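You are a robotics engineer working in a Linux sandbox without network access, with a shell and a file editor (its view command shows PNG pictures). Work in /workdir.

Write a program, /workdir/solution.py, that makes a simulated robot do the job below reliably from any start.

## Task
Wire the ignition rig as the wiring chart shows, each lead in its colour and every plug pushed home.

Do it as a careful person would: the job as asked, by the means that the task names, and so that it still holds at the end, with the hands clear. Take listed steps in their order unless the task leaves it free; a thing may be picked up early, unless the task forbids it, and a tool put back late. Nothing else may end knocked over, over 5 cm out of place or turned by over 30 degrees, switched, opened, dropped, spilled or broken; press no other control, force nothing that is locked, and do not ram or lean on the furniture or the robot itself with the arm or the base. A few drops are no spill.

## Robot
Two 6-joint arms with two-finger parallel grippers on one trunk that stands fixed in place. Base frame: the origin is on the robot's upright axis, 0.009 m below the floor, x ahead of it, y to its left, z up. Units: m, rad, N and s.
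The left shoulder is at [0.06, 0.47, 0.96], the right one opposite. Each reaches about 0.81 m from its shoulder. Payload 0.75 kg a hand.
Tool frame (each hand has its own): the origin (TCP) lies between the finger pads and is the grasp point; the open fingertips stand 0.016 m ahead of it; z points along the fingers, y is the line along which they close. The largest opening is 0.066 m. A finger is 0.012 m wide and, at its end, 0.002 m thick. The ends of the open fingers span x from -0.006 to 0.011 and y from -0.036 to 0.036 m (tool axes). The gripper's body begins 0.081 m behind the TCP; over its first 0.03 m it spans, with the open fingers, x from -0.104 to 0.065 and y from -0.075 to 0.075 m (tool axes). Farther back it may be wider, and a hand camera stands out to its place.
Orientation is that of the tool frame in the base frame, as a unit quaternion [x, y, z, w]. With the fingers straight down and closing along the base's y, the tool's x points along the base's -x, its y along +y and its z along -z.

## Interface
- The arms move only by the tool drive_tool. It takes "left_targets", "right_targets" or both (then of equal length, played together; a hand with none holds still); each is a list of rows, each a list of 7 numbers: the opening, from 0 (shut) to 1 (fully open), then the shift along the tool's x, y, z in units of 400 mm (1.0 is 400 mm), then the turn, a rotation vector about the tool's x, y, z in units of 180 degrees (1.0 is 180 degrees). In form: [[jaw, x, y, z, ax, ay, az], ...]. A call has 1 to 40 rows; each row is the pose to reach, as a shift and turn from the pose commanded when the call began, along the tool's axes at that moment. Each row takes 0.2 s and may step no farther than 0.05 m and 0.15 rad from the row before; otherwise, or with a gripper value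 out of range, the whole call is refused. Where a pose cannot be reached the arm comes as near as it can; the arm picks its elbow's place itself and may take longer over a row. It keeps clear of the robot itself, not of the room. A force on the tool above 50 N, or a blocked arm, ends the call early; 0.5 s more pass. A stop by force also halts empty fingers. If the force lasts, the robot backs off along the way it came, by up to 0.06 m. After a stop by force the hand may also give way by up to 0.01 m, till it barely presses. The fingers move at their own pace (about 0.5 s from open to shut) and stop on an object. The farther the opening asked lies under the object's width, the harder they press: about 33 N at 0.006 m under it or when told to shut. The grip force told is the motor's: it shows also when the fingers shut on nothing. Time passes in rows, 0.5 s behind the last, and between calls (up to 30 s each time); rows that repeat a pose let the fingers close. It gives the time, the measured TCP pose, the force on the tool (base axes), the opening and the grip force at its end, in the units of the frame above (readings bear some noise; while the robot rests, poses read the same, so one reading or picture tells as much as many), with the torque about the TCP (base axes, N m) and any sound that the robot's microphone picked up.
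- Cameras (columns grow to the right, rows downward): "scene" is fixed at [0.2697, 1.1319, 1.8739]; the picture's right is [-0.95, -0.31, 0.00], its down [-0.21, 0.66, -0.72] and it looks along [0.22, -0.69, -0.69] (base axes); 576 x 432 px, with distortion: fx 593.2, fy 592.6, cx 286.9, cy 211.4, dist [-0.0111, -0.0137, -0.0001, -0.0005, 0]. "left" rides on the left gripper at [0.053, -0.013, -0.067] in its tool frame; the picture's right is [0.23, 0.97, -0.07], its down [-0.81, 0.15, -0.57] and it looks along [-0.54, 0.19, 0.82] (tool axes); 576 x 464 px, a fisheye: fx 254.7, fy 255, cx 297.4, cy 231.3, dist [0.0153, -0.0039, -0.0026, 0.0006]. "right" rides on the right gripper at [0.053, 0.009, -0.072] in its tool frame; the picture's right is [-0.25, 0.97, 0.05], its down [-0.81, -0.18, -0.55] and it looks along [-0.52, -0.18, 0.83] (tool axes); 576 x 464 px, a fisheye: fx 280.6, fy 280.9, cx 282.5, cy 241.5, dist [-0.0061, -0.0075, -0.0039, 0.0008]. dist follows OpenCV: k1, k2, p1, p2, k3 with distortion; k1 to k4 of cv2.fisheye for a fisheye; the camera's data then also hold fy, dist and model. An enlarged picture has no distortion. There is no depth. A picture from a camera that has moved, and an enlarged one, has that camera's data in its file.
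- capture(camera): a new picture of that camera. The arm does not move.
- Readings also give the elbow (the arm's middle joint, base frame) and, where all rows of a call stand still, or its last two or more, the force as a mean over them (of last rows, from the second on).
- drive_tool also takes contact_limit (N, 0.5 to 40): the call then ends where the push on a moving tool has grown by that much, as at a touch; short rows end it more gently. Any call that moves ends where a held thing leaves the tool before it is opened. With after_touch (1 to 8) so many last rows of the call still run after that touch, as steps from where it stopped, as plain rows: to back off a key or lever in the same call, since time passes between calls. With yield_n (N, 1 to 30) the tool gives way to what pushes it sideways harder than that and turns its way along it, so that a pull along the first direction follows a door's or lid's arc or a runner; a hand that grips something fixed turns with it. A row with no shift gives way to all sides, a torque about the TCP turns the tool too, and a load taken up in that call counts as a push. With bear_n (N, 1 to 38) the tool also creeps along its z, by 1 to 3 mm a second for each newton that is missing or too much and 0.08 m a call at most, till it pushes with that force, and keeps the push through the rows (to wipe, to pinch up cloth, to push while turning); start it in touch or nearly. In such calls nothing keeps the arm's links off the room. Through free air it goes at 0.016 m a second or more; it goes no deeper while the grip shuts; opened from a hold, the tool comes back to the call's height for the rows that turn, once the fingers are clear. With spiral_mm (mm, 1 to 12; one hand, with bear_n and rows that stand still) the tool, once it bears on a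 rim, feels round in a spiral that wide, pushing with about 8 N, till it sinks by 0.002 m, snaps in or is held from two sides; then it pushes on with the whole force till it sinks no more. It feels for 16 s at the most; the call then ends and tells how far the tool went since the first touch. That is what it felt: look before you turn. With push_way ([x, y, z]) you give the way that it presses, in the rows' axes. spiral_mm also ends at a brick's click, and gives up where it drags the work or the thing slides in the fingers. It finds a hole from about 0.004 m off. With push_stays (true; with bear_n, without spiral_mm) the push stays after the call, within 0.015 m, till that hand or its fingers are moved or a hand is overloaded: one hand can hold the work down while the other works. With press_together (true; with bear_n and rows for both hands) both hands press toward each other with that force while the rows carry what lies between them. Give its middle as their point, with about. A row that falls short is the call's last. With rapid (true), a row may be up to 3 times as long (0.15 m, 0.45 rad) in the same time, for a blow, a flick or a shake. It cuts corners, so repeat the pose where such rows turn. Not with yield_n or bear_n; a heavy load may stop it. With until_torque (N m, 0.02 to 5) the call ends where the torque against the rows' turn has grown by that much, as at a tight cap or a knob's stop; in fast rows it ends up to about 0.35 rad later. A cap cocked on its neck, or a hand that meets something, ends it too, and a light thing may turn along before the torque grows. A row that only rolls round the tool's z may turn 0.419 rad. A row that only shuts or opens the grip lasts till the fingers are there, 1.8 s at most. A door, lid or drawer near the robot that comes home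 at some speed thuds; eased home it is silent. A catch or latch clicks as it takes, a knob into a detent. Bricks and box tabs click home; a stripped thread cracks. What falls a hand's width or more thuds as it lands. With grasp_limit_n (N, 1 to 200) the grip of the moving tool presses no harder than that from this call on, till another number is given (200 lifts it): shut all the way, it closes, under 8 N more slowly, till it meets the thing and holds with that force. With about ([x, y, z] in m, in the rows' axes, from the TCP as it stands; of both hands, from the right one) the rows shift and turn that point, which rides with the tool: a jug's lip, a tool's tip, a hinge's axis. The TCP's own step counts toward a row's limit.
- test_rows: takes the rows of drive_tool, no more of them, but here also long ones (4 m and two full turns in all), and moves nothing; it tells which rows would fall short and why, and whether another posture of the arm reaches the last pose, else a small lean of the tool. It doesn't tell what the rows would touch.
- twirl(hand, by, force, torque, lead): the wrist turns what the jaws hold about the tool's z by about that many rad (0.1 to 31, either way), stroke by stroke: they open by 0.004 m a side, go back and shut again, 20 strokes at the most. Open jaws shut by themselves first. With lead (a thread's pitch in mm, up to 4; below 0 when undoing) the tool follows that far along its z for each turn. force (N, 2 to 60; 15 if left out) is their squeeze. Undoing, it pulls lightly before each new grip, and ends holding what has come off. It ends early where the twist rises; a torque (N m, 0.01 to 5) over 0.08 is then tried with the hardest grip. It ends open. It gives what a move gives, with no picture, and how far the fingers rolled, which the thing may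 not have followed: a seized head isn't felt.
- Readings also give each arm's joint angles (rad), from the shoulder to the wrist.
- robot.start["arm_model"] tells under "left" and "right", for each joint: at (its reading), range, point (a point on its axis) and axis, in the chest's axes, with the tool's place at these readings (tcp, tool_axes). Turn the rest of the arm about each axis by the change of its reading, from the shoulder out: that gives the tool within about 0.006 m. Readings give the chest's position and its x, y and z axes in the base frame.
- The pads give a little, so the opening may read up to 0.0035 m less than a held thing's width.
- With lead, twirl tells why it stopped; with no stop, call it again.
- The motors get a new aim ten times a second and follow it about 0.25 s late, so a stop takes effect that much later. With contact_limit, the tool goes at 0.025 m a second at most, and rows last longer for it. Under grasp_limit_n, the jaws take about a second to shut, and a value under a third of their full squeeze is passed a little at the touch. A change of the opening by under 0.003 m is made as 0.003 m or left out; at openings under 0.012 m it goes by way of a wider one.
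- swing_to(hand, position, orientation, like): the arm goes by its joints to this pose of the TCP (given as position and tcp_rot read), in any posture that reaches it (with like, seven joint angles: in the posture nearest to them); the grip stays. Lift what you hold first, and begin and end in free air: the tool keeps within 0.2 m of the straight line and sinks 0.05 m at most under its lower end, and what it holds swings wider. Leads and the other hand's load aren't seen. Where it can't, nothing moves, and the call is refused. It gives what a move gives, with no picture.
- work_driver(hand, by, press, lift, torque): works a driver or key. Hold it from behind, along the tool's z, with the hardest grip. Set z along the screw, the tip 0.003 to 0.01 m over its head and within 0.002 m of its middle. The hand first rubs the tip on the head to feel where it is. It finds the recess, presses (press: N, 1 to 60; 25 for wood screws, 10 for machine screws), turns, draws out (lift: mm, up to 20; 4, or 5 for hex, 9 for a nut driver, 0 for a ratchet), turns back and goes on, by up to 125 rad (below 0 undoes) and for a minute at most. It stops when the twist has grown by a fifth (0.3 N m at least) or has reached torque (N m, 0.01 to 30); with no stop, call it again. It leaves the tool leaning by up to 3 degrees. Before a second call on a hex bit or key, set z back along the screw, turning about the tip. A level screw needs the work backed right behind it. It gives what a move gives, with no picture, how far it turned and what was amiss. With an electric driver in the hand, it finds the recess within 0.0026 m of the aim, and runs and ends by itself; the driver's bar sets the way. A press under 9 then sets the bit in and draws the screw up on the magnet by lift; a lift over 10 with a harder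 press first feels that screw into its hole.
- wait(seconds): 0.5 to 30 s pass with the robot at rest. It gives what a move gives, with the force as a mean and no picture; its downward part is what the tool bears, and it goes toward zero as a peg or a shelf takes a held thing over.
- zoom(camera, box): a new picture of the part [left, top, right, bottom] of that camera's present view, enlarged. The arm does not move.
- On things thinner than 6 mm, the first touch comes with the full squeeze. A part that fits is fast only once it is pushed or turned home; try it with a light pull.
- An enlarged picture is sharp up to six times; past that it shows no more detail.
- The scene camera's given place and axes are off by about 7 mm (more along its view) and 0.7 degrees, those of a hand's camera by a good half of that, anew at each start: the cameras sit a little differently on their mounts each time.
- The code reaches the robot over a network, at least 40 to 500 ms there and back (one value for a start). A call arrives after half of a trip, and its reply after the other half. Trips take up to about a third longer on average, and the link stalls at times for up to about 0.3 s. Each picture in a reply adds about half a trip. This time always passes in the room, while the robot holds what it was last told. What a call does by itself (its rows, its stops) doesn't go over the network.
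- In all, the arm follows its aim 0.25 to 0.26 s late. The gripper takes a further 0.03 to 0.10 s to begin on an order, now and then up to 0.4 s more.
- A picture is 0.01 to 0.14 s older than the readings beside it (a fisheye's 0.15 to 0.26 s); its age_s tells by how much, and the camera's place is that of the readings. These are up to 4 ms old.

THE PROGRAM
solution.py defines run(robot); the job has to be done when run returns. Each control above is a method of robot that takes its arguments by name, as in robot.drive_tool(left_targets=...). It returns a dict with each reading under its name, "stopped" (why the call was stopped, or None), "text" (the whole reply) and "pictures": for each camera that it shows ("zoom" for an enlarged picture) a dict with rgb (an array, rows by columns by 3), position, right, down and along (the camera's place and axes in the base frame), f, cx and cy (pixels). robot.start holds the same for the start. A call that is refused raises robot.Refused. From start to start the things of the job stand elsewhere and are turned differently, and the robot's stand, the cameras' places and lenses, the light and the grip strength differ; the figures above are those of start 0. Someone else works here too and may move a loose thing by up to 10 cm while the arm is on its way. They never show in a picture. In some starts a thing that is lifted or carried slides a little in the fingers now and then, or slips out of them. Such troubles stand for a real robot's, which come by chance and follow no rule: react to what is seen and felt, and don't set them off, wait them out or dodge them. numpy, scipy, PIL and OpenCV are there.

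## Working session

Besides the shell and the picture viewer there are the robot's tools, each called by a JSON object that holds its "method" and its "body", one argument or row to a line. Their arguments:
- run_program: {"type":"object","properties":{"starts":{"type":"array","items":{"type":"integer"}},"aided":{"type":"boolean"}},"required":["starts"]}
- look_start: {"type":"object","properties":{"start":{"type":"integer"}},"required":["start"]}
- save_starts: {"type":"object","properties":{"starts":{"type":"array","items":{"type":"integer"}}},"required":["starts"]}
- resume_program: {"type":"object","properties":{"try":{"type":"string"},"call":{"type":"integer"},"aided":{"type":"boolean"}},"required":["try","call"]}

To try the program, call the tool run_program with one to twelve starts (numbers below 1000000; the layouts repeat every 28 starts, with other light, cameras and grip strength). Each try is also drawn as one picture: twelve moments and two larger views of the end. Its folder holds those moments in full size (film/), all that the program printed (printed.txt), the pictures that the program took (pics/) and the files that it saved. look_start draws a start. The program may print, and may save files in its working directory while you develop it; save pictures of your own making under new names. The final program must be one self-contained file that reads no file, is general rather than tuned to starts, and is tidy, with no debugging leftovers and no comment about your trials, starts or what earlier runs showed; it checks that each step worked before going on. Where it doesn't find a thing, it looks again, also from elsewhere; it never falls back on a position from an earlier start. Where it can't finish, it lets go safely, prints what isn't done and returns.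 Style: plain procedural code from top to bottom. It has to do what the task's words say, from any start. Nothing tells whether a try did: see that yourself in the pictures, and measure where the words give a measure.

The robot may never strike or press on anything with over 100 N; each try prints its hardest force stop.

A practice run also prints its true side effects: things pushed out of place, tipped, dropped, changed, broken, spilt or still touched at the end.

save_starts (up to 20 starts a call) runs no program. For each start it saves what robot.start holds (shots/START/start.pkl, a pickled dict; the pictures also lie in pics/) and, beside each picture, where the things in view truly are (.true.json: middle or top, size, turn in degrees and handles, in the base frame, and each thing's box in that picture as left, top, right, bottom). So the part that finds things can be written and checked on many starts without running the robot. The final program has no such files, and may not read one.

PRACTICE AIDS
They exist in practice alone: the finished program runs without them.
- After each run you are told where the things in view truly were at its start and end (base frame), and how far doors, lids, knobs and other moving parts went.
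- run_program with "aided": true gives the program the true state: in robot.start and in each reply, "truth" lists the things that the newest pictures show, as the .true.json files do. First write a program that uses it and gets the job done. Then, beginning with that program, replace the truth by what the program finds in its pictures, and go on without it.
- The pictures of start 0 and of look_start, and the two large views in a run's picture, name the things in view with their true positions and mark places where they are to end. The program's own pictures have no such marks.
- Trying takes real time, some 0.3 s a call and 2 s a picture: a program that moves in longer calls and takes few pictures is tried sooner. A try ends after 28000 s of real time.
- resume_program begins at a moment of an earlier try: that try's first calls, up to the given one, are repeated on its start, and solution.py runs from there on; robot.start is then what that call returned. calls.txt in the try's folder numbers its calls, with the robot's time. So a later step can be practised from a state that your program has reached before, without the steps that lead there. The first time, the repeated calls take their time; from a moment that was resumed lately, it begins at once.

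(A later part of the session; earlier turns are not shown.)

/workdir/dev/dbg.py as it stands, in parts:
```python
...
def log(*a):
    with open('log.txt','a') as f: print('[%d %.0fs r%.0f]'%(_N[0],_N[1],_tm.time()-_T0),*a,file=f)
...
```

```bash
cd /workdir; sed -n 1,221p src/55_room.py; sed -n 1,30p src/10_head.py; sed -n 1,25p src/40_rig.py
```

```text
# ---------------------------------------------------------------- keeping clear

# The rig's parts as upright blocks: middle x and y, half length and width, radius of the corners, top.
BLOCKS = np.array([(-67.5, 0, 143, 201, 0, 22), (0, 0, 67, 187, 0, 104), (46, 0, 14, 180, 0, 114),
                   (-46, 0, 14, 180, 0, 114), (-162.5, 158.6, 32, 25, 0, 73), (-148.4, 71.6, 0, 0, 37, 120),
                   (-148.4, -46.1, 0, 0, 43, 114), (-198, -46.1, 10, 17, 0, 72), (-148.4, -108, 10, 20, 0, 70),
                   *[(x * 1000, y * 1000, 0, 0, 8, z * 1000) for x, y, z in SOCKETS.values()]]) / 1000

# Balls (x, y, z and radius) that fill a finger, with y counted from its pad, and the rest of the hand.
FINGER = np.array([(-4, 1.5, 14, 2.5), (2.5, 1.5, 14, 2.5), (9, 1.5, 14, 2.5), (-7, 2.5, 5, 3.5), (2, 2.5, 5, 3.5),
                   (11, 2.5, 5, 3.5), (-10, 3, -6, 4.5), (2, 4, -6, 5), (13, 3, -6, 4.5), (-14, 4, -19, 6),
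                   (1, 6, -19, 7), (16, 4, -19, 6), (-18, 5, -33, 8), (0, 8, -33, 10), (19, 5, -33, 8),
                   (-21, 8, -47, 11), (0, 10, -47, 13), (21, 8, -47, 11), (-14, 10, -63, 18), (14, 10, -63, 18)]) / 1000
PALM = np.array([*[(x, y, -89, 18) for x in (-6, 6) for y in range(-64, 65, 16)], (-45, 0, -125, 24),
                 *[(x, y, z, 19) for x, z in ((-72, -120), (-100, -112), (-108, -132)) for y in (-9, 9)],
                 (32, 0, -100, 16), (0, 0, -125, 38), (0, 0, -160, 36), (0, 0, -200, 42)]) / 1000

# A lead's length, how long it hangs, and the length over which it bends under its plug's weight.
LEADS = {"red": (0.32, 0.245, 0.05), "blue": (0.245, 0.215, 0.08), "yellow": (0.255, 0.248, 0.04),
         "green": (0.3, 0.292, 0.04)}
PAULI = np.array([[[0, 1], [1, 0]], [[0, -1j], [1j, 0]], [[1, 0], [0, -1]]])


def hand_balls(hand):
    """The balls that fill a hand and its camera, in the tool frame."""
    finger = FINGER + [0, max(arms[hand]["jaw"], arms[hand]["opening"]) / 2, 0, 0]
    return np.vstack([finger, finger * [1, -1, 1, 1], PALM, [*placed(mount_of(hand), -UP * 0.013), 0.017]])


def balls(hand, q):
    """Middles and radii of the balls that fill a hand and its forearm."""
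    elbow, wrist, _ = chain(hand, q + arms[hand]["errors"][:6])
    parts = hand_balls(hand)
    forearm = wrist[..., None, :] + (elbow - wrist)[..., None, :] * np.linspace(0.12, 1, 8)[:, None]
    return np.concatenate([placed(tool_pose(hand, q), parts[:, :3]), forearm], axis=-2), np.append(parts[:, 3], [0.042] * 8)


def room_at(points, plugged=None):
    """How far points are from the bench, the rig, its plugs, the chart and the robot's trunk."""
    plugs = [(*SOCKETS[name][:2], 0, 0, plug["radius"], SOCKETS[name][2] + plug["length"] - plug["pin"] - 0.004)
             for name in plugged or job["plugged"] for plug in [PLUGS[plug_for(name)]]]
    blocks = np.vstack([BLOCKS, *plugs]) * size()
    local = (points - job["rig"][:3]) @ about(2, job["rig"][3])
    x, y, z = np.moveaxis(local, -1, 0)
    chart = np.maximum.reduce([0.11 - x + 0.25 * z, -y, z - 0.33])
    trunk = np.maximum(points[..., 0] - 0.17, points[..., 2] - 0.86)
    room = np.minimum(np.minimum.reduce([z, chart, trunk]), 0.09)
    near = (z < 0.27) & (np.abs(y) < 0.3) & (np.abs(x + 0.07) < 0.25)
    beside = length(np.maximum(np.abs(local[near][:, None, :2] - blocks[:, :2]) - blocks[:, 2:4], 0)) - blocks[:, 4]
    above = z[near][:, None] - blocks[:, 5]
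    away = np.hypot(np.maximum(beside, 0), np.maximum(above, 0)) + np.minimum(np.maximum(beside, above), 0)
    room[near] = np.minimum(room[near], away.min(axis=1))
    return room


def apart(middles, radii, others, other_radii):
    """The least distance between two sets of balls."""
    squares = np.sum(others ** 2, axis=-1)[..., None, :] - 2 * middles @ np.swapaxes(others, -1, -2)
    if np.ndim(other_radii) == 0:
        squares = squares.min(axis=-1, keepdims=True, initial=1.0)
    distances = np.sqrt(np.abs(squares + np.sum(middles ** 2, axis=-1)[..., None]))
    return np.min(distances - radii[:, None] - other_radii, axis=(-1, -2))


def room_for(hand, q):
    middles, radii = balls(hand, q)
    return (room_at(middles) - radii).min(axis=-1)


def held_pose(hand, q=None):
    return tool_pose(hand, q) @ arms[hand]["holds"]["pose"]


def tail_of(kind, T):
    """Where the lead leaves a plug, and which way."""
    return placed(T, -UP * measure(kind, "length")), -T[..., :3, 2]


def holders():
    return [hand for hand in HANDS if arms[hand]["holds"]]


def all_holds():
    return {hand: arms[hand]["holds"] for hand in holders()}


def lead_ends(postures, holds=None):
    """The tails of the lead in work, for its plugs that are in a hand or in a socket."""
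    return ([tail_of(hold["kind"], tool_pose(hand, postures.get(hand)) @ hold["pose"])
             for hand, hold in (holds or all_holds()).items()]
            + [tail_of(plug_for(name), seat_of(name)) for name in job["sockets"] if name in job["plugged"]])


def hanging_end(end):
    """About where a lead that hangs from one tail has its other."""
    (place, way), (_, reach, bend) = end, LEADS[job["colour"]]
    half = angle_between(way, -UP)[..., None] / 2
    drop = reach * size() - 2 * bend * (1 - np.cos(half))
    return place + unit(way * [1, 1, 0]) * 2 * bend * np.sin(half) - UP * drop, UP


def bow_length(ends, handle):
    (a, from_a), (b, from_b) = ends
    return (length(b - a) + length(b - a + (from_b - from_a) * np.asarray(handle)[..., None])) / 2 + handle


def bow(colour, ends):
    """Points along a lead that bows from one tail to the other."""
    (a, from_a), (b, from_b) = ends
    handle = 0.05
    for _ in range(6):
        handle = np.maximum(handle + 0.8 * (LEADS[colour][0] * size() - bow_length(ends, handle)), 0.02)
    corners = np.stack(np.broadcast_arrays(a, a + from_a * handle[..., None], b + from_b * handle[..., None], b), axis=-2)
    t = np.linspace(0, 1, 19)[:, None]
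    return np.hstack([(1 - t) ** 3, 3 * t * (1 - t) ** 2, 3 * t * t * (1 - t), t ** 3]) @ corners


def sail(points):
    """A lead's points and more between them and its chord: what reaches in there may catch the lead."""
    chord = np.linspace(points[..., 0, :], points[..., -1, :], points.shape[-2], axis=-2)
    return np.concatenate([points] + [(chord + (points - chord) * share)[..., 3:-3:2, :] for share in (0.65, 0.3)], axis=-2)


def arch(socket):
    """Points along and under a socket's lead when both its plugs are home."""
    colour, partner = lead_of(socket)
    return sail(bow(colour, [tail_of(plug_for(name), seat_of(name)) for name in (socket, partner)]))


def lead_from(ends):
    """Points along the lead in work when it has these ends, with its plug if one hangs free."""
    if len(ends) == 2:
        return bow(job["colour"], ends)
    place, way = hanging_end(ends[0])
    place = place + job["hangs off"]
    return np.concatenate([bow(job["colour"], [ends[0], (place, way)]), place[..., None, :] - UP * [[0.025], [0.05]]],
                          axis=-2)


def spinor(hand, q):
    """The tool's orientation as a complex 2 by 2 matrix, which unlike a rotation matrix tells a full turn from none."""
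    U = np.eye(2)
    for axis, angle in zip((2, 1, 1, 2, 1, 2), np.moveaxis(q, -1, 0)[..., None, None]):
        half = angle / 2 * (1 if axis == 1 else -SIDE[hand])
        U = U @ (np.cos(half) * np.eye(2) - 1j * np.sin(half) * PAULI[axis])
    return U


def twisted(twist, before, after, holds=None):
    """What becomes of the lead's twist (rad) as the hands go from some postures to others. A free end untwists it."""
    holds = holds or all_holds()
    if not holds or len(lead_ends({}, holds)) != 2:
        return 0.0
    carried = []
    for postures in (before, after):
        ends = lead_ends(postures, holds)
        first, second = [*(spinor(hand, postures.get(hand, arms[hand]["q"])) for hand in holds), np.eye(2)][:2]
        along = unit(np.diff(bow(job["colour"], ends)[..., ::3, :], axis=-2))
        for way in (ends[0][1], *np.moveaxis(along, -2, 0), -ends[1][1]):
            first = (np.eye(2) + np.tensordot(way, PAULI, 1)) @ first
        carried.append(np.linalg.inv(second) @ first)
    return 2 * np.angle(np.exp(0.5j * twist) * np.sum(carried[0].conj() * carried[1], axis=(-1, -2)))


def twist_cost(twist):
    """A lead that is twisted by much more than a quarter turn throws loops."""
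    return 0.7 * np.maximum(np.abs(twist) - 0.8, 0) ** 2


def past_palm(hand, q, lead):
    """How far a lead passes from the body of a hand, on which it could get caught."""
    middles, radii = balls(hand, q)
    return apart(middles[..., 2 * len(FINGER):, :], radii[2 * len(FINGER):], lead, 0)


def rooms_of(postures, hands=None):
    """The room that the arms have from things, each other and the lead they hold, and that lead's slack."""
    hands = hands or list(postures)
    rooms = [room_for(hand, postures[hand]) for hand in hands]
    rooms += [room_at(held_pose(hand, postures[hand])[..., None, :3, 3])[..., 0] for hand in hands if arms[hand]["holds"]]
    postures = {hand: postures.get(hand, arms[hand]["q"]) for hand in HANDS}
    rooms.append(apart(*balls("left", postures["left"]), *balls("right", postures["right"])) - 0.005)
    ends = lead_ends(postures)
    for k, hand in enumerate(holders()):
        if hand in hands:
            rooms.append(past_palm(hand, postures[hand], lead_from(ends)) + 0.005)
            if len(ends) == 2:
                place, way = ends[1 - k]
                rooms += [unwound(hand, postures[hand], unit(place + way * by - ends[k][0])) for by in (0, 0.08)]
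                rooms.append(LEADS[job["colour"]][0] * size() - bow_length(ends, 0.055))
            else:
                rooms.append(unwound(hand, postures[hand], -UP))
    return np.array(np.broadcast_arrays(*rooms))


def room_for_both(postures, hands=None):
    return rooms_of(postures, hands).min(axis=0)


def unwound(hand, q, onward):
    """How far a lead that runs on this way is from passing to the pin's side and winding round the fingers."""
    pin_side = tool_pose(hand, q)[..., :3, 0] * np.sign(arms[hand]["holds"]["pose"][0, 2])
    return 0.1 * (0.6 - dot(onward, pin_side))


def room_from_leads(hand, q):
    """The room that an arm has from the leads on the rig and from one that only the other hand holds."""
    middles, radii = balls(hand, q)
    leads = job["leads"]
    if arms[hand]["holds"]:
        middles = np.concatenate([middles, placed(held_pose(hand, q), -UP * [[0.005], [0.025]])], axis=-2)
        radii = np.append(radii, [0.005, 0.01])
    elif holders():
        leads = np.vstack([leads, sail(lead_from(lead_ends({})))])
    return apart(middles, radii, leads, 0.004)


def room_for_lead(ends):
    """The room that the rig and its leads leave round the lead in work."""
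    points = lead_from(ends)
    points[..., 2] = np.maximum(points[..., 2], bench() + 0.06)
"""Wire the ignition rig as its chart shows.

The rig is found with the hand cameras and serves as the target on which both arms are calibrated.
Each lead is lifted by one plug, the other hand takes the plug that hangs down, and both plugs are
then steered into their sockets by sight and pushed home.
"""
import cv2
import numpy as np
from scipy.spatial.transform import Rotation

HANDS = ("left", "right")
OTHER = {"left": "right", "right": "left"}
SIDE = {"left": 1.0, "right": -1.0}
UP = np.array([0.0, 0.0, 1.0])
TURNS = np.radians(np.arange(0, 360, 7.5))

job = {}   # what is known of the rig and of the work done so far
arms = {}  # for each hand: its joints, its last command, its calibration and what it holds


class Trouble(Exception):
    """A step did not work."""


class Caught(Trouble):
    """Something has held an arm back."""


# ---------------------------------------------------------------- geometry

# ---------------------------------------------------------------- the rig
# The rig's frame lies on the bench under the middle of the row of cylinders, with x away from the
# distributor and y toward cylinder 1. Its measures are those of a rig of size 1.

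SOCKETS = {name: np.array(place) / 1000 for name, place in {
    "cylinder 1": (0, 132, 108), "cylinder 2": (0, 44, 108), "cylinder 3": (0, -44, 108),
    "cylinder 4": (0, -132, 108), "far left tower": (-126.4, -24.1, 132), "far right tower": (-126.4, -68.1, 132),
    "near left tower": (-170.4, -24.1, 132), "near right tower": (-170.4, -68.1, 132),
    "centre tower": (-148.4, -46.1, 138.1), "coil tower": (-136.2, 71.6, 142.2), "coil plus": (-162.8, 94.1, 133),
    "coil minus": (-162.8, 49.1, 133), "feed": (-148.3, 158.6, 88), "points": (-148.3, -117.7, 88)}.items()}
WIRING = [("red", "cylinder 1", "far left tower"), ("red", "cylinder 2", "near left tower"),
          ("red", "cylinder 3", "far right tower"), ("red", "cylinder 4", "near right tower"),
          ("blue", "coil tower", "centre tower"), ("green", "points", "coil minus"), ("yellow", "feed", "coil plus")]
HOLES = {"long": 0.0063, "short": 0.0043, "bullet": 0.003}


def plug_for(socket):
    return "long" if "cylinder" in socket else "short" if "tower" in socket else "bullet"


def lead_of(socket):
    """The colour of a socket's lead, and the socket at its other end."""
    return next((colour, b if socket == a else a) for colour, a, b in WIRING if socket in (a, b))
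```

```bash
cd /workdir; sed -n 1,348p src/70_handling.py
```

```text
# ---------------------------------------------------------------- taking up a lead

BENCH_PLAY = (0.012, 0.003)  # how much wider than a lying plug the jaws are, at first and at last


def plug_in_hand(kind, angle, ahead=0.004, proud=0.0176):
    """The pose in the tool frame of a plug between the pads, at an angle to the fingers."""
    way = about(1, angle)[..., 2]
    return pose(axes(way, [0, 1, 0]), [0.0025, 0, ahead] + way * (measure(kind, "pin") + proud))


def by_the_pin(kind, angle=1.8):
    """The hold that leaves a plug's body free for the other hand."""
    return plug_in_hand(kind, angle, 0.008, -0.018 if kind == "long" else -0.014)


def width_at(kind, by_pin):
    return 2 * measure(kind, "pin radius" if by_pin else "radius")


def is_by_pin(kind, held):
    return length(held[:3, 3]) < measure(kind, "pin") + 0.005


def hold_of(hand):
    """How far a held plug's shoulder stands before the middle of the pads, and its axis beyond it."""
    holds = arms[hand]["holds"]
    way, tip = holds["pose"][:3, 2], holds["pose"][:3, 3] - PADS
    return tip @ way - measure(holds["kind"], "pin"), np.cross(tip, way)[1] * np.sign(way[0])


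def tool_round(T, held, turn):
    """The tool pose that brings a held plug to the pose T, turned about the plug's axis."""
    return T @ pose(about(2, turn), np.zeros(3)) @ np.linalg.inv(held)


def backed(T, by):
    return shifted(T, -T[..., :3, 2] * by)


def watch(hand, target, away, above, bearing=np.zeros(3)):
    """Take a hand's camera to a free place at about this distance from a target, best looking along a bearing."""
    options = [(target + (UP * above - heading(turn) * (away + farther)) * scale, -heading(turn + twist),
                6 * heading(turn) @ bearing + 3 * scale - 20 * farther)
               for turn in TURNS[::2] for twist in (0, -0.6, 0.6)
               for scale, farther in ((1, 0), (0.8, 0), (1, 0.08), (0.9, 0.18), (0.8, 0.32))]
    eyes, backs, liking = map(np.array, zip(*options))
    q, merit = merits(hand, gaze(hand, eyes, target, backs)[:, None], 0.025)
    travel_to_best({hand: q[:, 0]}, merit + liking + from_other_arm(hand, q), "look")


def between_pads(held):
    """A plug's pose in the tool frame, brought into the plane in which the shut pads keep it."""
    return pose(axes(held[:3, 2] * [1, 0, 1], [0, 1, 0]), held[:3, 3] * [1, 0, 1])


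def close_on(hand, kind, T):
    """Shut the hand on the plug at T and make sure that it holds it."""
    held = between_pads(np.linalg.inv(tool_pose(hand)) @ T)
    by_pin = is_by_pin(kind, held)
    set_jaw(hand, 0.0)
    width, opening = width_at(kind, by_pin), arms[hand]["opening"]
    if not max(width - 0.006, 0.001) < opening < width + 0.0005:
        raise Trouble("the %s hand did not get hold of its plug" % hand)
    arms[hand]["holds"] = dict(kind=kind, pose=held, by_pin=by_pin, opening=opening)
    check_hold(hand)


def check_hold(hand):
    """See how the plug sits in the hand now. The fingers hide one that is held by its pin."""
    holds = arms[hand]["holds"]
    if holds["by_pin"]:
        return
    tool, best = tool_pose(hand), 0.5
    expected = tool @ between_pads(holds["pose"])
    view = look(hand, placed(expected, -UP * 0.02), 0.5)
    for slide, pivot in ((0.001, 0.04), (0.004, 0.2), (0.01, 0.35)):
        T, fit = fit_held(view, hand, expected, (slide, 0.001, slide), pivot)
        fit -= 12 * length(T[:3, 3] - expected[:3, 3])
        if fit > best:
            best, held = fit, np.linalg.inv(tool) @ T
            holds["pose"] = pose(axes(held[:3, 2], [0, 1, 0]), held[:3, 3])
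        if best > 0.75 - 25 * slide:
            break


def grasps_on_bench(plug, by_pin):
    """Pairs of tool poses that take a lying plug, with the jaws wide and nearly shut, the fingertips just off the bench."""
    kind, way = plug["kind"], plug["pose"][:3, 2]
    T = pose(axes(way, np.cross(way, UP)), plug["pose"][:3, 3])
    poses = np.concatenate([tool_round(T, by_the_pin(kind, angle) if by_pin else plug_in_hand(kind, angle, 0.008, 0.0145),
                                       np.arange(-0.6, 0.61, 0.1) + (angle < 0) * np.pi)
                            for sign in (1, -1) for angle in sign * np.radians(np.arange(90 if by_pin else 42, 127, 6))])
    poses = np.concatenate([shifted(poses, T[:3, 0] * aside) for aside in (0, -0.005, 0.005)])
    stages = []
    for play in BENCH_PLAY:
        half = (width_at(kind, by_pin) + play) / 2
        lowest = placed(poses, [(x, y, 0.016) for x in (-0.006, 0.011) for y in (-half, half)])[..., 2].min(axis=1)
        stages.append(backed(poses, np.maximum(bench() + play / 10 - lowest, 0)[:, None] / -poses[:, 2:3, 2]))
    return np.stack(stages, axis=1)


def bite_of(held):
    """How far the fingertips reach past the axis of a plug between them."""
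    way = held[..., :3, 2]
    return np.maximum(*[np.cross([x, 0, 0.016] - held[..., :3, 3], way)[..., 1] * np.sign(way[..., 0]) for x in (-0.006, 0.011)])


def is_wrong_end(kind):
    """A red lead has to hang from its long plug; the short one only serves to lay it where that can be taken."""
    return job["colour"] == "red" and kind == "short"


def picked_by_pin(hand, kind):
    """Whether a hand has to pick a plug by its pin for the plug to end in the right hold; hand-overs swap pin and body."""
    own, other = job["parts"][hand], job["parts"][OTHER[hand]]
    return not is_wrong_end(kind) and (not own["socket"] if kind == own["kind"] else bool(other["socket"]))


def grasp_merits(hand, plug, others):
    """Postures above and at each grasp of a lying plug, and how good each grasp is."""
    kind, part, arm = plug["kind"], job["parts"][hand], dict(arms[hand])
    by_pin = picked_by_pin(hand, kind)
    wide, snug = np.swapaxes(grasps_on_bench(plug, by_pin), 0, 1)
    arms[hand].update(jaw=0, opening=width_at(kind, by_pin) + BENCH_PLAY[0])
    q, merit = merits(hand, np.stack([shifted(wide, UP * 0.05), shifted(wide, UP * 0.012), wide], axis=1),
                      np.array([0.008, 0.003, -0.006]))
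    for other in others:
        if other is not plug:
            back = np.arange(0.002, measure(other["kind"], "length"), 0.004)
            crowding = apart(*balls(hand, q[:, 2]), placed(other["pose"], -UP * back[:, None]), np.interp(back, *profile(other["kind"]).T))
            merit += 250 * np.minimum(crowding - 0.003, 0)
    arms[hand] = arm
    held = np.linalg.inv(snug) @ plug["pose"]
    angle, bite = np.arctan2(held[:, 0, 2], held[:, 2, 2]), bite_of(held)
    if is_wrong_end(kind):
        merit -= 7 + 4 * np.maximum(1.45 - np.abs(angle), 0)  # held crosswise, the lead keeps off the hand's body
    elif by_pin:
        merit -= 1 if kind == "long" else 2
    elif kind == part["kind"]:
        merit += np.maximum(3 - 9 * np.abs(angle - part["angle"]), 0)
    merit += 200 * np.minimum(bite, 0.007) + 1200 * np.minimum(bite - 0.004, 0) - 3 * np.maximum(np.abs(angle) - 1.6, 0)
    merit += 5 * plug["fit"] - 2 * sum(length((grip_point(plug) - place)[:2]) < 0.016 for place in job["tried"])
    return q, merit - 3 * np.abs(snug[:, 2, 1]) - 100 * np.abs(held[:, 1, 3])


def may_lie(plug):
    """Whether a plug is near enough to something to rest on it."""
    return room_at(placed(plug["pose"], -UP * [[0], [0.04]])).min() < 0.025


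def seen_again(view, plug, reach):
    """A lying plug as a view from close by shows it, or None."""
    seen = refit_freely(view, refit(view, plug, (0.01, 0.01, 0.003), 0.1, reach))
    return seen if seen["fit"] > 0.5 and colour_of(view, plug["kind"], seen["pose"]) in (plug["colour"], None) else None


def hover_over(hand, plug, others):
    """Go over a lying plug and choose the grasp by what is seen from there; gives the plug and the choice."""
    q, merit = grasp_merits(hand, plug, others)
    for _ in range(3):
        choice = best_of(merit, "take a plug from the bench")
        travel({hand: q[choice, 0]})
        view, expected = look(hand, grip_point(plug), 0.45), grip_point(plug)
        plug = seen_again(view, plug, 0.008) or next(filter(may_lie, plugs_near(view, plug["kind"], plug["colour"], expected)), None)
        if not plug:
            raise Trouble("a plug is no longer where it was seen")
        if length(grip_point(plug) - expected) < 0.002:
            break
        q, merit = grasp_merits(hand, plug, others)
        merit -= 2 * length(q[:, 0] - arms[hand]["q"])
        if merit[choice] > merit.max() - 0.5 and length(grip_point(plug) - expected) < 0.01:
            break
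    return plug, choice


def pick_up(hand, plug, others):
    """Take a plug from the bench. One that the fingers only just get hold of is drawn to a better place instead."""
    kind, by_pin = plug["kind"], picked_by_pin(hand, plug["kind"])
    retire(OTHER[hand])
    set_jaw(hand, width_at(kind, by_pin) + BENCH_PLAY[0])
    try:
        plug, choice = hover_over(hand, plug, [other for other in others if other is not plug])
    finally:
        job["tried"].append(grip_point(plug))
    move_to(hand, shifted(grasps_on_bench(plug, by_pin)[choice, 0], UP * 0.02), within=0.002, pace=0.4)
    view = look(hand, grip_point(plug), 0.45)
    seen = seen_again(view, plug, 0.003)
    if not seen and not behind_fingers(view, placed(plug["pose"], -UP * [[0], [0.02], [0.04]])).any():
        raise Trouble("a plug is no longer where it was seen")
    plug = seen or plug
    wide, snug = grasps_on_bench(plug, by_pin)[choice]
    if room_for(hand, joints_for(hand, wide)) < -0.009:
        raise Trouble("a plug is not where there is room to take it")
    move_to(hand, wide, within=0.002, pace=0.4)
    set_jaw(hand, width_at(kind, by_pin) + BENCH_PLAY[1])
    if move_to(hand, snug, within=0.002, pace=0.4) > 0.007:
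        relax(hand)
        raise Trouble("something keeps the fingers from a plug")
    close_on(hand, kind, plug["pose"])
    homeward = unit((arms[hand]["shoulder"] - grip_point(plug)) * [1, 1, 0])
    if bite_of(arms[hand]["holds"]["pose"]) < 0.001:
        move_to(hand, shifted(tool_pose(hand), unit(homeward - 0.7 * plug["pose"][:3, 2]) * [0.05, 0.05, 0] + UP * 0.008), pace=0.3)
        arms[hand]["holds"] = None
        raise Trouble("a plug could not be gripped deeply enough")
    move_to(hand, shifted(tool_pose(hand), UP * 0.05 + homeward * 0.005), pace=0.5)
    spot = placed(plug["pose"], -UP * 0.14) * [1, 1, 0] + UP * (bench() + 0.19)
    hold_up(hand, [spot + homeward * by for by in (0, 0.05, -0.05, 0.1, 0.16, 0.22)])
    check_hold(hand)


def hold_up(hand, spots, liking=lambda q: 0):
    """Let the held lead hang down to one of some spots, the first if it can be; liking rates the arm's postures."""
    kind, held = arms[hand]["holds"]["kind"], arms[hand]["holds"]["pose"]
    places = np.array([spot + UP * z for spot in spots for z in (0, 0.04)])
    leans = [np.zeros(3)] + [heading(turn) * lean for turn in TURNS[::4] for lean in (0.3, 0.6, 0.9, 1.2)]
    R = np.array([rotation(lean) @ axes(-UP, heading(turn)) for lean in leans for turn in TURNS[::3]])
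    below = hanging_end(tail_of(kind, pose(R, np.zeros(3)) @ held))[0]
    T = pose(R, places[:, None] - below).reshape(-1, 4, 4)
    q, merit = merits(hand, T[:, None], 0.03)
    end = tail_of(kind, T @ held)
    job["hangs off"] = np.zeros(3)
    merit += (4 * T[:, 2, 3] - 1.5 * end[1][:, 2] - 0.3 * length(q[:, 0] - arms[hand]["q"])
              - 15 * np.repeat(length((places - spots[0])[:, :2]), len(R)) + 40 * np.minimum(room_for_lead([end]), 0.08))
    free = (np.isfinite(merit) & (unwound(hand, q[:, 0], -UP) > 0.02)
            & (T[:, 2, 3] > bench() + LEADS[job["colour"]][0] * size() + 0.06))
    travel_to_best({hand: q[free, 0]}, merit[free] + liking(q[free, 0]), "hold a lead up", 0.7)


def look_at_plug(hand, plug, reach):
    far = length(grip_point(plug) - (tool_pose(hand) @ mount_of(hand))[:3, 3])
    return look(hand, placed(plug["pose"], -UP * 0.025), (0.035 + reach) / far), far


def at_rest(hand, plug, reach):
    """Watch a plug that no hand holds until it is still; gives it as it then is, or None."""
    last, misses = None, 0
    for attempt in range(14):
        view, far = look_at_plug(hand, plug, reach)
        T, fit = fit_free(view, plug["kind"], plug["pose"], reach)
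        seen = dict(plug, pose=T) if fit > 0.62 else None
        if seen and last and length(grip_point(seen) - grip_point(last)) < 0.012 * far:
            return seen
        if seen:
            plug, misses = dict(plug, pose=nudged(plug["pose"], gap(plug["pose"], T) / 2)), 0
        else:
            reach, misses = min(reach + 0.008, 0.03), misses + 1
        if misses > 3:
            break
        last = seen
        wait(0.5 if seen and attempt % 2 == 0 else 1.7)
    return None


def in_other_hand(hand, plug, reach):
    """The plug that the other hand holds, as this hand sees it, or None. From close by the fingers may hide it."""
    holder, holds = OTHER[hand], arms[OTHER[hand]]["holds"]
    T, fit = fit_held(look_at_plug(hand, plug, reach)[0], holder, plug["pose"], reach / 2, 0.2 if holds["by_pin"] else 0.04)
    if fit > 0.7 and angle_between(T[:3, 2], held_pose(holder)[:3, 2]) > 0.15:
        holds["pose"] = between_pads(np.linalg.inv(tool_pose(holder)) @ T)
    return dict(plug, pose=T) if fit > 0.5 else None if reach > 0.005 else plug


def grasps_in_air(hand, T, held, lead, margin=0.025):
    """Postures before and at the grasps all round a plug, and their merit."""
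    grasps = tool_round(T, held, TURNS)
    q, merit = merits(hand, np.stack([backed(grasps, 0.06), grasps], axis=1), 0.012)
    return q, merit + 150 * np.minimum(past_palm(hand, q[:, 1], lead) - margin, 0)


def take(hand, plug, held, before, see, play):
    """Go from the posture before a plug onto it by sight, with this much play in the jaws, and shut them."""
    kind = plug["kind"]
    width = width_at(kind, is_by_pin(kind, held))
    travel({hand: before}, 0.7)
    set_jaw(hand, width + play)
    for reach in (0.012, 0.004, 0.004, 0.004):
        plug = see(hand, plug, reach)
        if not plug:
            raise Trouble("the %s hand does not see the plug that it is to take" % hand)
        grasp = pose(axes(plug["pose"][:3, 2], tool_pose(hand, before)[:3, 1]), plug["pose"][:3, 3]) @ np.linalg.inv(held)
        miss = gap(tool_pose(hand), grasp)
        if length(miss[:3]) < 0.0017 and length(miss[3:]) < 0.07:
            break
        if room_for_both({hand: joints_for(hand, grasp)}) < -0.009:
            raise Trouble("a plug is not where there is room to take it")
        if length(miss[:2]) > 0.004 and miss[2] > 0.04:
            move_to(hand, backed(grasp, 0.035), pace=0.4)
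        move_to(hand, grasp, within=0.0015, pace=0.4)
    if play > 0.012:
        set_jaw(hand, width + 0.007)
    close_on(hand, kind, plug["pose"])


def may_hang(plug):
    """Whether a plug is where the free end of the held lead can be."""
    tail = tail_of(plug["kind"], plug["pose"])[0]
    return room_at(tail[None])[0] > 0.03 and length(tail - lead_ends({})[0][0]) < LEADS[job["colour"]][0] * size() + 0.03


def see_hanging(hand):
    """Find the plug that hangs from the other hand, first from where the bare bench is behind it."""
    holder, kind = OTHER[hand], job["parts"][hand]["kind"]
    for behind, away, above in ((-0.2, 0.26, 0.15), (-0.28, 0.2, 0.22), (0.1, 0.28, 0.1), (-0.4, 0.28, 0.08)):
        expected = lead_from(lead_ends({}))[-2]
        watch(hand, expected, away, above, unit((on_rig([behind, 0.35 * SIDE[holder], 0]) - expected) * [1, 1, 0]))
        wait(2)
        check_hold(holder)
        for near, spread in ((expected, 0.6), (expected + UP * 0.07, 0.95)):
            for plug in list(filter(may_hang, plugs_near(look(hand, near, spread), kind, job["colour"], near)))[:3]:
                plug = at_rest(hand, plug, 0.015)
                if plug and may_hang(plug):
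                    job["hangs off"] = tail_of(kind, plug["pose"])[0] - hanging_end(lead_ends({})[0])[0]
                    return plug
    raise Trouble("the hanging plug is not seen")


def take_hanging(hand):
    """Have the other hand hold the lead up before the rig, and take the plug that hangs down."""
    holder, part = OTHER[hand], job["parts"][hand]
    spot, along = on_rig([-0.29, 0, 0.18]), heading(job["rig"][3] + np.pi / 2)
    spots = [spot + along * (SIDE[holder] * y - spot[1]) for y in (0.03, 0.09, -0.03)]
    facing = about(2, (0, 1.3, -1.3)[job["setbacks"] % 3]) @ along * SIDE[hand]
    held = plug_in_hand(part["kind"], max(part["angle"], 1.0))
    holds = {**all_holds(), hand: dict(kind=part["kind"], pose=held)}
    planned = {h: job["parts"][h]["posture"] for h in HANDS if job["parts"][h]["socket"]}
    retire(hand)
    set_jaw(hand, JAW_SPAN)

    def grasps(T, lead, holding):
        q, merit = grasps_in_air(hand, T, held, lead, 0.045)
        q, merit = q[np.isfinite(merit)], merit[np.isfinite(merit)]
        twist = twisted(0, {holder: holding, hand: q[:, 1]}, {holder: holding, **planned}, holds)
        return q, merit - 0.2 * length(q[:, 1] - part["posture"]) - twist_cost(twist)

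    def liking(holding):
        merit = grasps(pose(axes(-UP, along), spots[0] - UP * 0.03), np.zeros((0, 3)), holding[:, None])[1]
        return merit.max(axis=1, initial=-20) - 2 * unit(held_pose(holder, holding)[:, :2, 2]) @ facing[:2]

    hold_up(holder, spots, liking)
    plug = see_hanging(hand)
    tail, way = tail_of(part["kind"], plug["pose"])
    leads = [lead_from(lead_ends({}) + [(tail, unit(way * [bulge, bulge, 1]))]) for bulge in (1, 1.8)]
    q, merit = grasps(plug["pose"], np.vstack(leads), arms[holder]["q"])
    take(hand, plug, held, q[best_of(merit + from_other_arm(hand, q), "take the hanging plug"), 0], at_rest, 0.024)
    job["hung"] = {hand: arms[hand]["q"] for hand in HANDS}
```

```bash
cd /workdir; cat dev/dbg.py; sed -n 10,35p src/60_setup.py; ls runs | tail -30
```

```text
# ---- practice-only logging
import pickle as _pk, time as _tm, traceback as _tb
np.set_printoptions(precision=4,suppress=True,linewidth=200)
_T0=_tm.time();_N=[0,0.0,None]
def log(*a):
    with open('log.txt','a') as f: print('[%d %.0fs r%.0f]'%(_N[0],_N[1],_tm.time()-_T0),*a,file=f)
def _rec(kind,**k):
    with open('log.pkl','ab') as f: _pk.dump(dict(kind=kind,n=_N[0],t=_N[1],**k),f)
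class _Proxy:
    def __init__(s,r): s._r=r;s.start=r.start;s.Refused=r.Refused
    def __getattr__(s,name):
        def f(**k):
            if _tm.time()-_T0>6000: raise RuntimeError('Error: real-time cap')
            r=getattr(s._r,name)(**k);_N[0]+=1;_N[1]=r.get('time_s',_N[1]);_N[2]=r.get('truth',_N[2])
            if 'time_s' in r:
                _rec('call',name=name,reply={a:b for a,b in r.items() if a not in('pictures','text')})
                extra=[l for l in r['text'].split('\n') if not l.startswith(('time_s','left_','right_','chest','stops so','left j','right j'))]
                if extra: log('TEXT',extra)
            return r
        return f
def _state():
    import copy
    return copy.deepcopy(({k:v for k,v in job.items() if k not in('robot','sightings')},{h:{k:(v if k!='lens' else {a:(b if a!='rgb' else np.zeros(b.shape[:2]+(0,))) for a,b in v.items()}) for k,v in arms[h].items()} for h in arms}))
_look=look
def look(hand,target,spread):
    import sys
    v=_look(hand,target,spread);fr=sys._getframe(1);who=[]
    while fr and fr.f_code.co_name!='run':
        if not fr.f_code.co_name.startswith('_'): who.append(fr.f_code.co_name)
        fr=fr.f_back
    v['n']=_N[0]
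    _rec('view',who=who,target=target,spread=spread,state=_state(),truth=_N[2],view={k:(x if k!='rgb' else cv2.imencode('.png',x)[1]) for k,x in v.items() if k in('rgb','f','centre','pose','hand','q','n','opening')})
    return v
_send=send
def send(commands,**o):
    r=_send(commands,**o);_rec('send',arms={h:{k:np.copy(arms[h][k]) for k in('q','command','going','trim','force','opening')} for h in commands});return r
_run=run
def run(robot):
    try: _run(_Proxy(robot))
    except Exception: log("\n".join(l for l in _tb.format_exc().split("\n") if not l.startswith("    ") and ", in _w" not in l))
    finally: log('END real %.0f cpu %.0f'%(_tm.time()-_T0,_tm.process_time()));_rec('end',state=_state(),truth=_N[2])
def mark(name): _rec('mark',name=name,state=_state(),truth=_N[2]);log('MARK',name)
def resume_from(robot,run,name):
    with open('/workdir/runs/%s/log.pkl'%run,'rb') as f:
        while True:
            r=_pk.load(f)
            if r['kind']=='mark' and (r['name']==name or r['n']==name): break
    j,a=r['state'];job.clear();job.update(j,robot=robot,sightings=[]);arms.clear();arms.update(a);_N[0]=r['n'];_N[1]=r['t']
def _trace(name,after=None,before=None):
    f=globals().get(name)
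    if f is None: return
    def _w(*a,**k):
        if before: before(*a,**k)
        r=f(*a,**k)
        if after: after(r,*a,**k)
        return r
    globals()[name]=_w
_SHOTS=[0]
def shot(who,cams=('scene',)):
    _SHOTS[0]+=1
    for c in cams if _SHOTS[0]<60 else ():
        if c=='scene':
            p=job['robot'].start['pictures']['scene'];d=on_rig([-.12,0,.17])-p['position'];u=np.array([d@p['right'],d@p['down']])/(d@p['along'])*p['f']+[p['cx'],p['cy']]
            p=job['robot'].zoom(camera=c,box=[int(v) for v in(*np.maximum(u-120,0),*np.minimum(u+120,[576,432]))])['pictures']['zoom']
        else: p=job['robot'].capture(camera=c)['pictures'][c]
        _rec('shot',who=[who],view=dict(hand=c,rgb=cv2.imencode('.png',p['rgb'])[1]))
_trace('relax',before=lambda h:(log('RELAX',h,_f(arms[h]['force'])),shot('relax',('scene',h))))
_trace('push_home',lambda r,*a:shot('pushed'))
def note(t): job['setbacks']+=1;shot('trouble');log('TROUBLE',t,[f.name for f in _tb.extract_tb(t.__traceback__) if f.name[0]!='_'][1:])
def _mm(v): return ' '.join('%.1f'%x for x in np.ravel(v)*1000)
def _f(v): return ' '.join('%.1f'%x for x in np.ravel(v))
for _n in('find_plug','pick_up','hold_up','take_hanging','let_hang','bring_both','plug_in','push_home','hand_over','wire','lay_down','take_seated','draw_out','inspect','recover'):
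    _trace(_n,before=lambda *a,_n=_n,**k:mark(_n+' '+' '.join(x for x in a if isinstance(x,str))))
def _held(r,h,*a):
    H=arms[h]['holds']['pose'];log(' hold',h,_FIT.pop() if _FIT else '',_mm(H[:3,3]),'phi %.1f'%np.degrees(np.arctan2(H[0,2],H[2,2])),arms[h]['holds']['kind'],'open',_mm(arms[h]['opening']),'bite',_mm(bite_of(H)),'proud/shallow',_mm(hold_of(h)))
_FIT=[]
_trace('best_fit',lambda r,*a:_FIT.__setitem__(slice(None),['%.2f'%r[1]]))
_trace('check_hold',_held,lambda h,*a:_FIT.clear())
_trace('in_other_hand',lambda r,h,p,reach:log('  other',_FIT,r and _mm(gap(held_pose(OTHER[h]),r['pose']))))
_trace('steer',lambda r,h,s,t,m,z,*a,**k:log('  steer',_mm(z),'->',_mm(r),'F',_f(arms[h]['force'])))
_trace('bear',lambda r,h,s,t,m,z,*a,**k:log('  bear',z,'->',_mm(r),'F',_f(arms[h]['force']),'tilt',_f(np.degrees(held_pose(h)[:2,2]))))
_MK=[]
_trace('locate',lambda r,*a:_MK.__setitem__(slice(None),r))
_trace('mouth_by_sight',lambda r,h,s,o:log('  mouth',_mm(r-on_rig(SOCKETS[s])),len(_MK),s in _MK))
_trace('plug_in',before=lambda *a:log('  twist %.0f'%np.degrees(job['twist'])))
_trace('see_hanging',lambda r,h:log('  hangs off',job['colour'],_mm(job['hangs off']),'tail',lead_ends({})[0]))
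_trace('plan_wiring',lambda r:log('PLAN',' | '.join('%s %s:%s %.0f, %s:%s %.0f'%(c,a['hand'][0],a['socket'],np.degrees(a['angle']),b['hand'][0],b['socket'],np.degrees(b['angle'])) for c,a,b in r)))
_trace('at_rest',lambda r,*a:log('  rest',*((r['pose'][:3,3],r['pose'][:3,2].round(2)) if r else ('None',))))
_trace('plugs_on_bench',lambda r,*a:log('  seen',[(p['colour'],p['kind'],round(float(p['fit']),2)) for p in r]))

_trace('state_of',lambda r,h,c,s:log('  stands',h,s,r,_FIT))
_trace('inspect',lambda r:log('INSPECTED',len(job['plugged']),job['loose']))
_trace('follow_rig',lambda r,h:log('  rig',job['rig']))
    return joints_for(hand, pose(axes(-UP, [-1, 0, 0]), [0.33, 0.42 * SIDE[hand], 1.1]))


def begin(robot):
    """Take over both arms from where they start."""
    start = robot.start
    job.clear()
    job.update(robot=robot, rig=np.array([0.55, 0, 0.74, 0, 1]), plugged=[], loose=set(), sightings=[], sockets=[],
               lying=[], tried=[], leads=np.zeros((0, 3)), setbacks=0, chance=np.random.default_rng(0),
               heard="", twist=0.0,
               doubt=np.diag(np.concatenate([RIG_SPREAD, ERROR_SPREAD, ERROR_SPREAD]) ** 2))
    for hand in HANDS:
        model, lens = start["arm_model"][hand], start["pictures"][hand]
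        arms[hand] = dict(shoulder=np.round(np.add(start["chest position"], model["point"][1]), 3), lens=lens,
                          range=np.array(model["range"])[JOINTS], errors=np.zeros(14), trim=np.zeros((2, 6)),
                          jaw=JAW_SPAN, holds=None)
    take_readings(start)
    for hand in HANDS:
        arms[hand]["mount"] = np.linalg.inv(tool_pose(hand)) @ given_pose(arms[hand]["lens"])
    for hand in HANDS:
        swing(hand, rest_posture(hand))


def find_rig():
    """Look over the bench, from several places if need be, until the rig is recognised."""
    for hand, eye in (("left", (0.33, 0.1, 1.17)), ("right", (0.33, -0.1, 1.17)), ("left", (0.42, 0.25, 1.2)),
024_start121
024_start122
024_start125
024_start127
024_start134
024_start138
025_start142
025_start143
025_start144
025_start145
025_start147
025_start149
025_start151
025_start152
025_start154
025_start156
025_start162
025_start166
026_start169
026_start176
026_start177
026_start179
026_start185
026_start187
026_start188
026_start189
026_start190
026_start192
026_start193
026_start195
```

```bash
cd /workdir; python3 - <<'E'
import glob,re
for d in sorted(glob.glob('runs/02[456]_*')):
    L=open(d+'/log.txt').read().split('\n');tw={};order=[]
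    last=None;cur=None
    for i,l in enumerate(L):
        m=re.search(r'twist (-?\d+)',l)
        if m: last=int(m.group(1))
        m=re.search(r'MARK plug_in (\w+) (.*)',l)
        if m:
            s=m.group(2).strip()
            k={'cylinder 1':'1','far left tower':'1','cylinder 2':'2','near left tower':'2','cylinder 3':'3','far right tower':'3','cylinder 4':'4','near right tower':'4','coil tower':'b','centre tower':'b','points':'g','coil minus':'g','feed':'y','coil plus':'y'}[s]
            tw[k]=last
            if k not in order: order.append(k)
    n=int(d.split('start')[1])
    print(d[5:],'L%2d'%(n%28),' '.join('%s:%4d'%(k,tw[k]) for k in order))
E
```

```text
Traceback (most recent call last):
  File "<stdin>", line 15, in <module>
  File "<stdin>", line 15, in <genexpr>
TypeError: %d format: a real number is required, not NoneType
```

```bash
cd /workdir; cat > dev/t42.py <<'E'
import glob,re,sys
for d in sorted(glob.glob('/workdir/runs/%s_*'%sys.argv[1])):
    L=open(d+'/log.txt').read().split('\n');tw={};order=[]
    last=None;cur=None
    for i,l in enumerate(L):
        m=re.search(r'twist (-?\d+)',l)
        if m: last=int(m.group(1))
        m=re.search(r'MARK plug_in (\w+) (.*)',l)
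        if m:
            s=m.group(2).strip()
            k={'cylinder 1':'1','far left tower':'1','cylinder 2':'2','near left tower':'2','cylinder 3':'3','far right tower':'3','cylinder 4':'4','near right tower':'4','coil tower':'b','centre tower':'b','points':'g','coil minus':'g','feed':'y','coil plus':'y'}[s]
            tw[k]=last
            if k not in order: order.append(k)
    n=int(d.split('start')[1])
    print(n,'L%2d'%(n%28),' '.join('%s:%4s'%(k,tw[k]) for k in order))
E
python3 dev/t42.py '02[56]'
```

```text
142 L 2 1: -18 b:  -9 2: 120 3: -54 4:-281 y:  80 g: -51
143 L 3 3:  25 1:  16 b: 167 4: -74 y:   3 2:  26 g:   2
144 L 4 3: -30 1: -10 b: 126 2: -17 4:  66 y: -48 g:  12
145 L 5 1:  10 b:  33 2: -35 3:   7 4: -29 y:  17 g:  72
147 L 7 1: -50 b:  90 2:  38 3: -75 4: -40 y:  22 g: -94
149 L 9 2: -76 1: -25 b:  43 3:  -6 4: -47 y:  55 g:  70
151 L11 2:-120 1: -16 b:  -6 3: -29 4:  -8 g:-109 y:  53
152 L12 2: -25 1:  21 b:  10 3:  -5 4:  10 y:  33 g:  28
154 L14 2:  -5 1: -96 b:  33 3: -19 4: -59 y:  50 g: -70
156 L16 2: -15 1:-128 b:-137 3:  24 4: -55 y: -52 g: -22
162 L22 3: -31 1:  68 b:  73 4: -77 y: -60 g:  66
166 L26 1: -29 b:   3 2: -68 3: -26 4: -47 g:  29 y:  20
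169 L 1 3: -49 1: -27 b: 149 2:  23 4:  21 y: -81 g:  44
176 L 8 2: -38 1:  37 b: -23 3: -58 4:  16 y:  88 g:  24
177 L 9 2: -81 1: -15 b:  49 3:  -4 4: -45 y:  66 g:  56
179 L11 2:  12 1:-153 b: -23 3: -47 4: -43 g: -63 y: -35
185 L17 1:-109 b:  85 2: 160 3: -45 4: -53 y: 105 g: -62
187 L19 2:  62 1:-103 b: -90 3:  -1 4:   7 y:-116 g: -49
188 L20 2: -50 1: -88 b:  25 3: -49 4:   5 y:  52 g:  -5
189 L21 1:   0 b: -23 2:  88 3:  -8 4: -31 y:  38 g:  57
190 L22 3: -18 1:  47 b: 169 4:  90 2: 104 y: -22 g: -59
192 L24 1: -54 b: -24 2: -38 3: -19 4: -63 y:  49 g:  28
193 L25 2: -34 1:  16 b:  13 3: -40 4: -26 y:  47 g: -98
195 L27 2: 122 1: -68 b: -11 3:  28 4:  11 y:  80 g: -68
```

```bash
cd /workdir; grep -n "MARK plug_in\|TROUBLE\|MARK wire" runs/026_start169/log.txt | cut -c1-170 | sed -n 1,60p
```

```text
2:[40 97s r97] MARK wire red
26:[102 241s r320] MARK plug_in right far right tower
46:[124 272s r384] MARK plug_in left cylinder 3
61:[141 302s r445] MARK wire red
85:[203 442s r676] MARK plug_in left far left tower
106:[241 547s r878] MARK plug_in left cylinder 1
122:[259 577s r934] MARK wire blue
140:[303 665s r1085] MARK plug_in right centre tower
154:[319 695s r1142] MARK plug_in left coil tower
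168:[336 722s r1184] MARK wire red
193:[402 864s r1413] MARK plug_in left near left tower
216:[453 984s r1642] MARK plug_in left cylinder 2
267:[505 1066s r1977] TROUBLE the plug does not go home in the cylinder 2 ['next_step', 'plug_in', 'seat']
275:[515 1087s r2046] MARK plug_in left cylinder 2
310:[550 1152s r2320] TROUBLE the plug does not go home in the cylinder 2 ['next_step', 'plug_in', 'seat']
318:[559 1170s r2389] MARK plug_in left cylinder 2
356:[597 1242s r2693] TROUBLE the plug does not go home in the cylinder 2 ['next_step', 'plug_in', 'seat']
364:[606 1262s r2757] MARK plug_in left cylinder 2
405:[647 1333s r3039] TROUBLE the plug does not go home in the cylinder 2 ['next_step', 'plug_in', 'seat']
413:[656 1351s r3099] MARK plug_in left cylinder 2
453:[699 1427s r3431] TROUBLE the arm was stopped in row 6 (left hand): the force on the tool passed its limit at 50 N (the readings are from after the stop); the command
462:[723 1456s r3536] TROUBLE the arm was stopped in row 5 (left hand): the force on the tool passed its limit at 65 N (the readings are from after the stop); the command
464:[736 1484s r3562] MARK wire red
488:[799 1620s r3779] MARK plug_in right near right tower
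509:[836 1718s r3956] MARK plug_in right cylinder 4
525:[858 1759s r4022] MARK wire yellow
551:[923 1885s r4224] MARK plug_in left coil plus
572:[966 1972s r4378] MARK plug_in left feed
585:[981 1995s r4417] MARK wire green
618:[1072 2198s r4733] MARK plug_in left coil minus
636:[1092 2232s r4797] MARK plug_in right points
685:[1168 2352s r4933] MARK wire red
689:[1183 2372s r4960] TROUBLE the left arm fell short ['next_step', 'take_seated', 'take', 'move_to', 'move']
719:[1237 2475s r5257] TROUBLE the plug does not go home in the cylinder 2 ['next_step', 'seat']
728:[1247 2496s r5335] MARK plug_in left cylinder 2
764:[1283 2563s r5590] TROUBLE the plug does not go home in the cylinder 2 ['next_step', 'plug_in', 'seat']
772:[1292 2582s r5652] MARK plug_in left cylinder 2
812:[1332 2654s r5939] TROUBLE the plug does not go home in the cylinder 2 ['next_step', 'plug_in', 'seat']
820:[1341 2673s r6002] MARK plug_in left cylinder 2
```

```bash
cd /workdir; sed -n '440,464p' runs/026_start169/log.txt | cut -c1-200; cd dev; python3 pick.py 400 4 026_start169:455,460,503,692,695,697,699,705 2>&1 | tail -3; cat pick.py | head -30
```

```text
[682 1408s r3336]   bear 21 -> 0.1 0.1 -24.4 F 0.8 2.4 27.5 tilt 0.5 0.0
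[683 1408s r3338]  hold left 0.68 35.2 -0.4 32.4 phi 49.7 long open 20.2 bite 14.1 proud/shallow 16.3 0.5
[684 1410s r3351]   bear 25 -> 0.0 0.1 -24.4 F -4.0 2.6 30.8 tilt 0.5 0.0
[685 1410s r3354]  hold left 0.67 35.2 -0.5 32.4 phi 49.7 long open 20.2 bite 14.2 proud/shallow 16.2 0.5
[686 1413s r3367]   bear 29 -> 0.1 0.1 -24.8 F -0.5 0.1 34.4 tilt 0.4 0.1
[687 1413s r3371]  hold left 0.67 35.1 -0.6 32.4 phi 49.5 long open 20.2 bite 14.2 proud/shallow 16.1 0.5
[688 1416s r3382]   bear 33 -> -0.4 0.3 -25.9 F 5.1 -2.5 36.0 tilt 0.3 0.1
[689 1416s r3386]  hold left 0.54 35.1 -0.6 32.4 phi 49.6 long open 20.2 bite 14.2 proud/shallow 16.1 0.5
[690 1419s r3397] TEXT ['heard: snap']
[690 1419s r3397]   bear 33 -> -0.0 0.1 -26.1 F 4.6 -1.7 35.9 tilt 0.3 0.2
[692 1421s r3404]   bear 0 -> -0.1 -0.2 0.1 F 6.2 -2.7 -1.4 tilt 0.4 0.1
[694 1425s r3419] TEXT ['stopped in row 6 (left hand): the force on the tool passed its limit at 50 N (the readings are from after the stop); the commanded pose is now the measured one']
[694 1425s r3419] RELAX left 3.9 -3.6 -1.9
[699 1427s r3431] TROUBLE the arm was stopped in row 6 (left hand): the force on the tool passed its limit at 50 N (the readings are from after the stop); the commanded pose is now the measured one ['
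[700 1429s r3440] TEXT ['stopped in row 5 (left hand): the force on the tool passed its limit at 50 N (the readings are from after the stop); the commanded pose is now the measured one']
[700 1429s r3440] RELAX left 4.0 -3.4 -3.9
[706 1436s r3463] TEXT ['stopped in row 5 (left hand): the force on the tool passed its limit at 50 N (the readings are from after the stop); the commanded pose is now the measured one']
[706 1436s r3463] RELAX left 7.3 -1.2 3.0
[712 1443s r3485] TEXT ['stopped in row 5 (left hand): the force on the tool passed its limit at 58 N (the readings are from after the stop); the commanded pose is now the measured one']
[712 1443s r3485] RELAX left 0.4 -0.9 -2.5
[718 1454s r3525] TEXT ['stopped in row 5 (left hand): the force on the tool passed its limit at 65 N (the readings are from after the stop); the commanded pose is now the measured one']
[718 1454s r3525] RELAX left 0.7 -3.2 -1.8
[723 1456s r3536] TROUBLE the arm was stopped in row 5 (left hand): the force on the tool passed its limit at 65 N (the readings are from after the stop); the commanded pose is now the measured one ['
[723 1456s r3536] MARK recover 
[736 1484s r3562] MARK wire red
# pick.py side cols RUN:n,n RUN:n ...
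from util import *
side,cols=int(sys.argv[1]),int(sys.argv[2]);ims=[]
for a in sys.argv[3:]:
    run,ns=a.split(':');ns=[int(x) for x in ns.split(',')];V=[r for r in recs(run) if r['kind'] in('view','shot')]
    for n in ns:
        r=min(V,key=lambda r:abs(r['n']-n))
        im=cv2.imdecode(r['view']['rgb'],1);s=side/max(im.shape[:2]);im=cv2.resize(im,None,fx=s,fy=s,interpolation=cv2.INTER_AREA)
        c=np.zeros((side,side,3),np.uint8);c[:im.shape[0],:im.shape[1]]=np.clip(im*1.3,0,255)[:side,:side]
        cv2.putText(c,'%s %d %s %s'%(run[9:],r['n'],r['view']['hand'][0],r['who'][0]),(3,14),0,.5,(0,255,255),1,cv2.LINE_AA);ims.append(c)
while len(ims)%cols: ims.append(ims[0]*0)
save('views',np.vstack([np.hstack(ims[i:i+cols]) for i in range(0,len(ims),cols)]))
```

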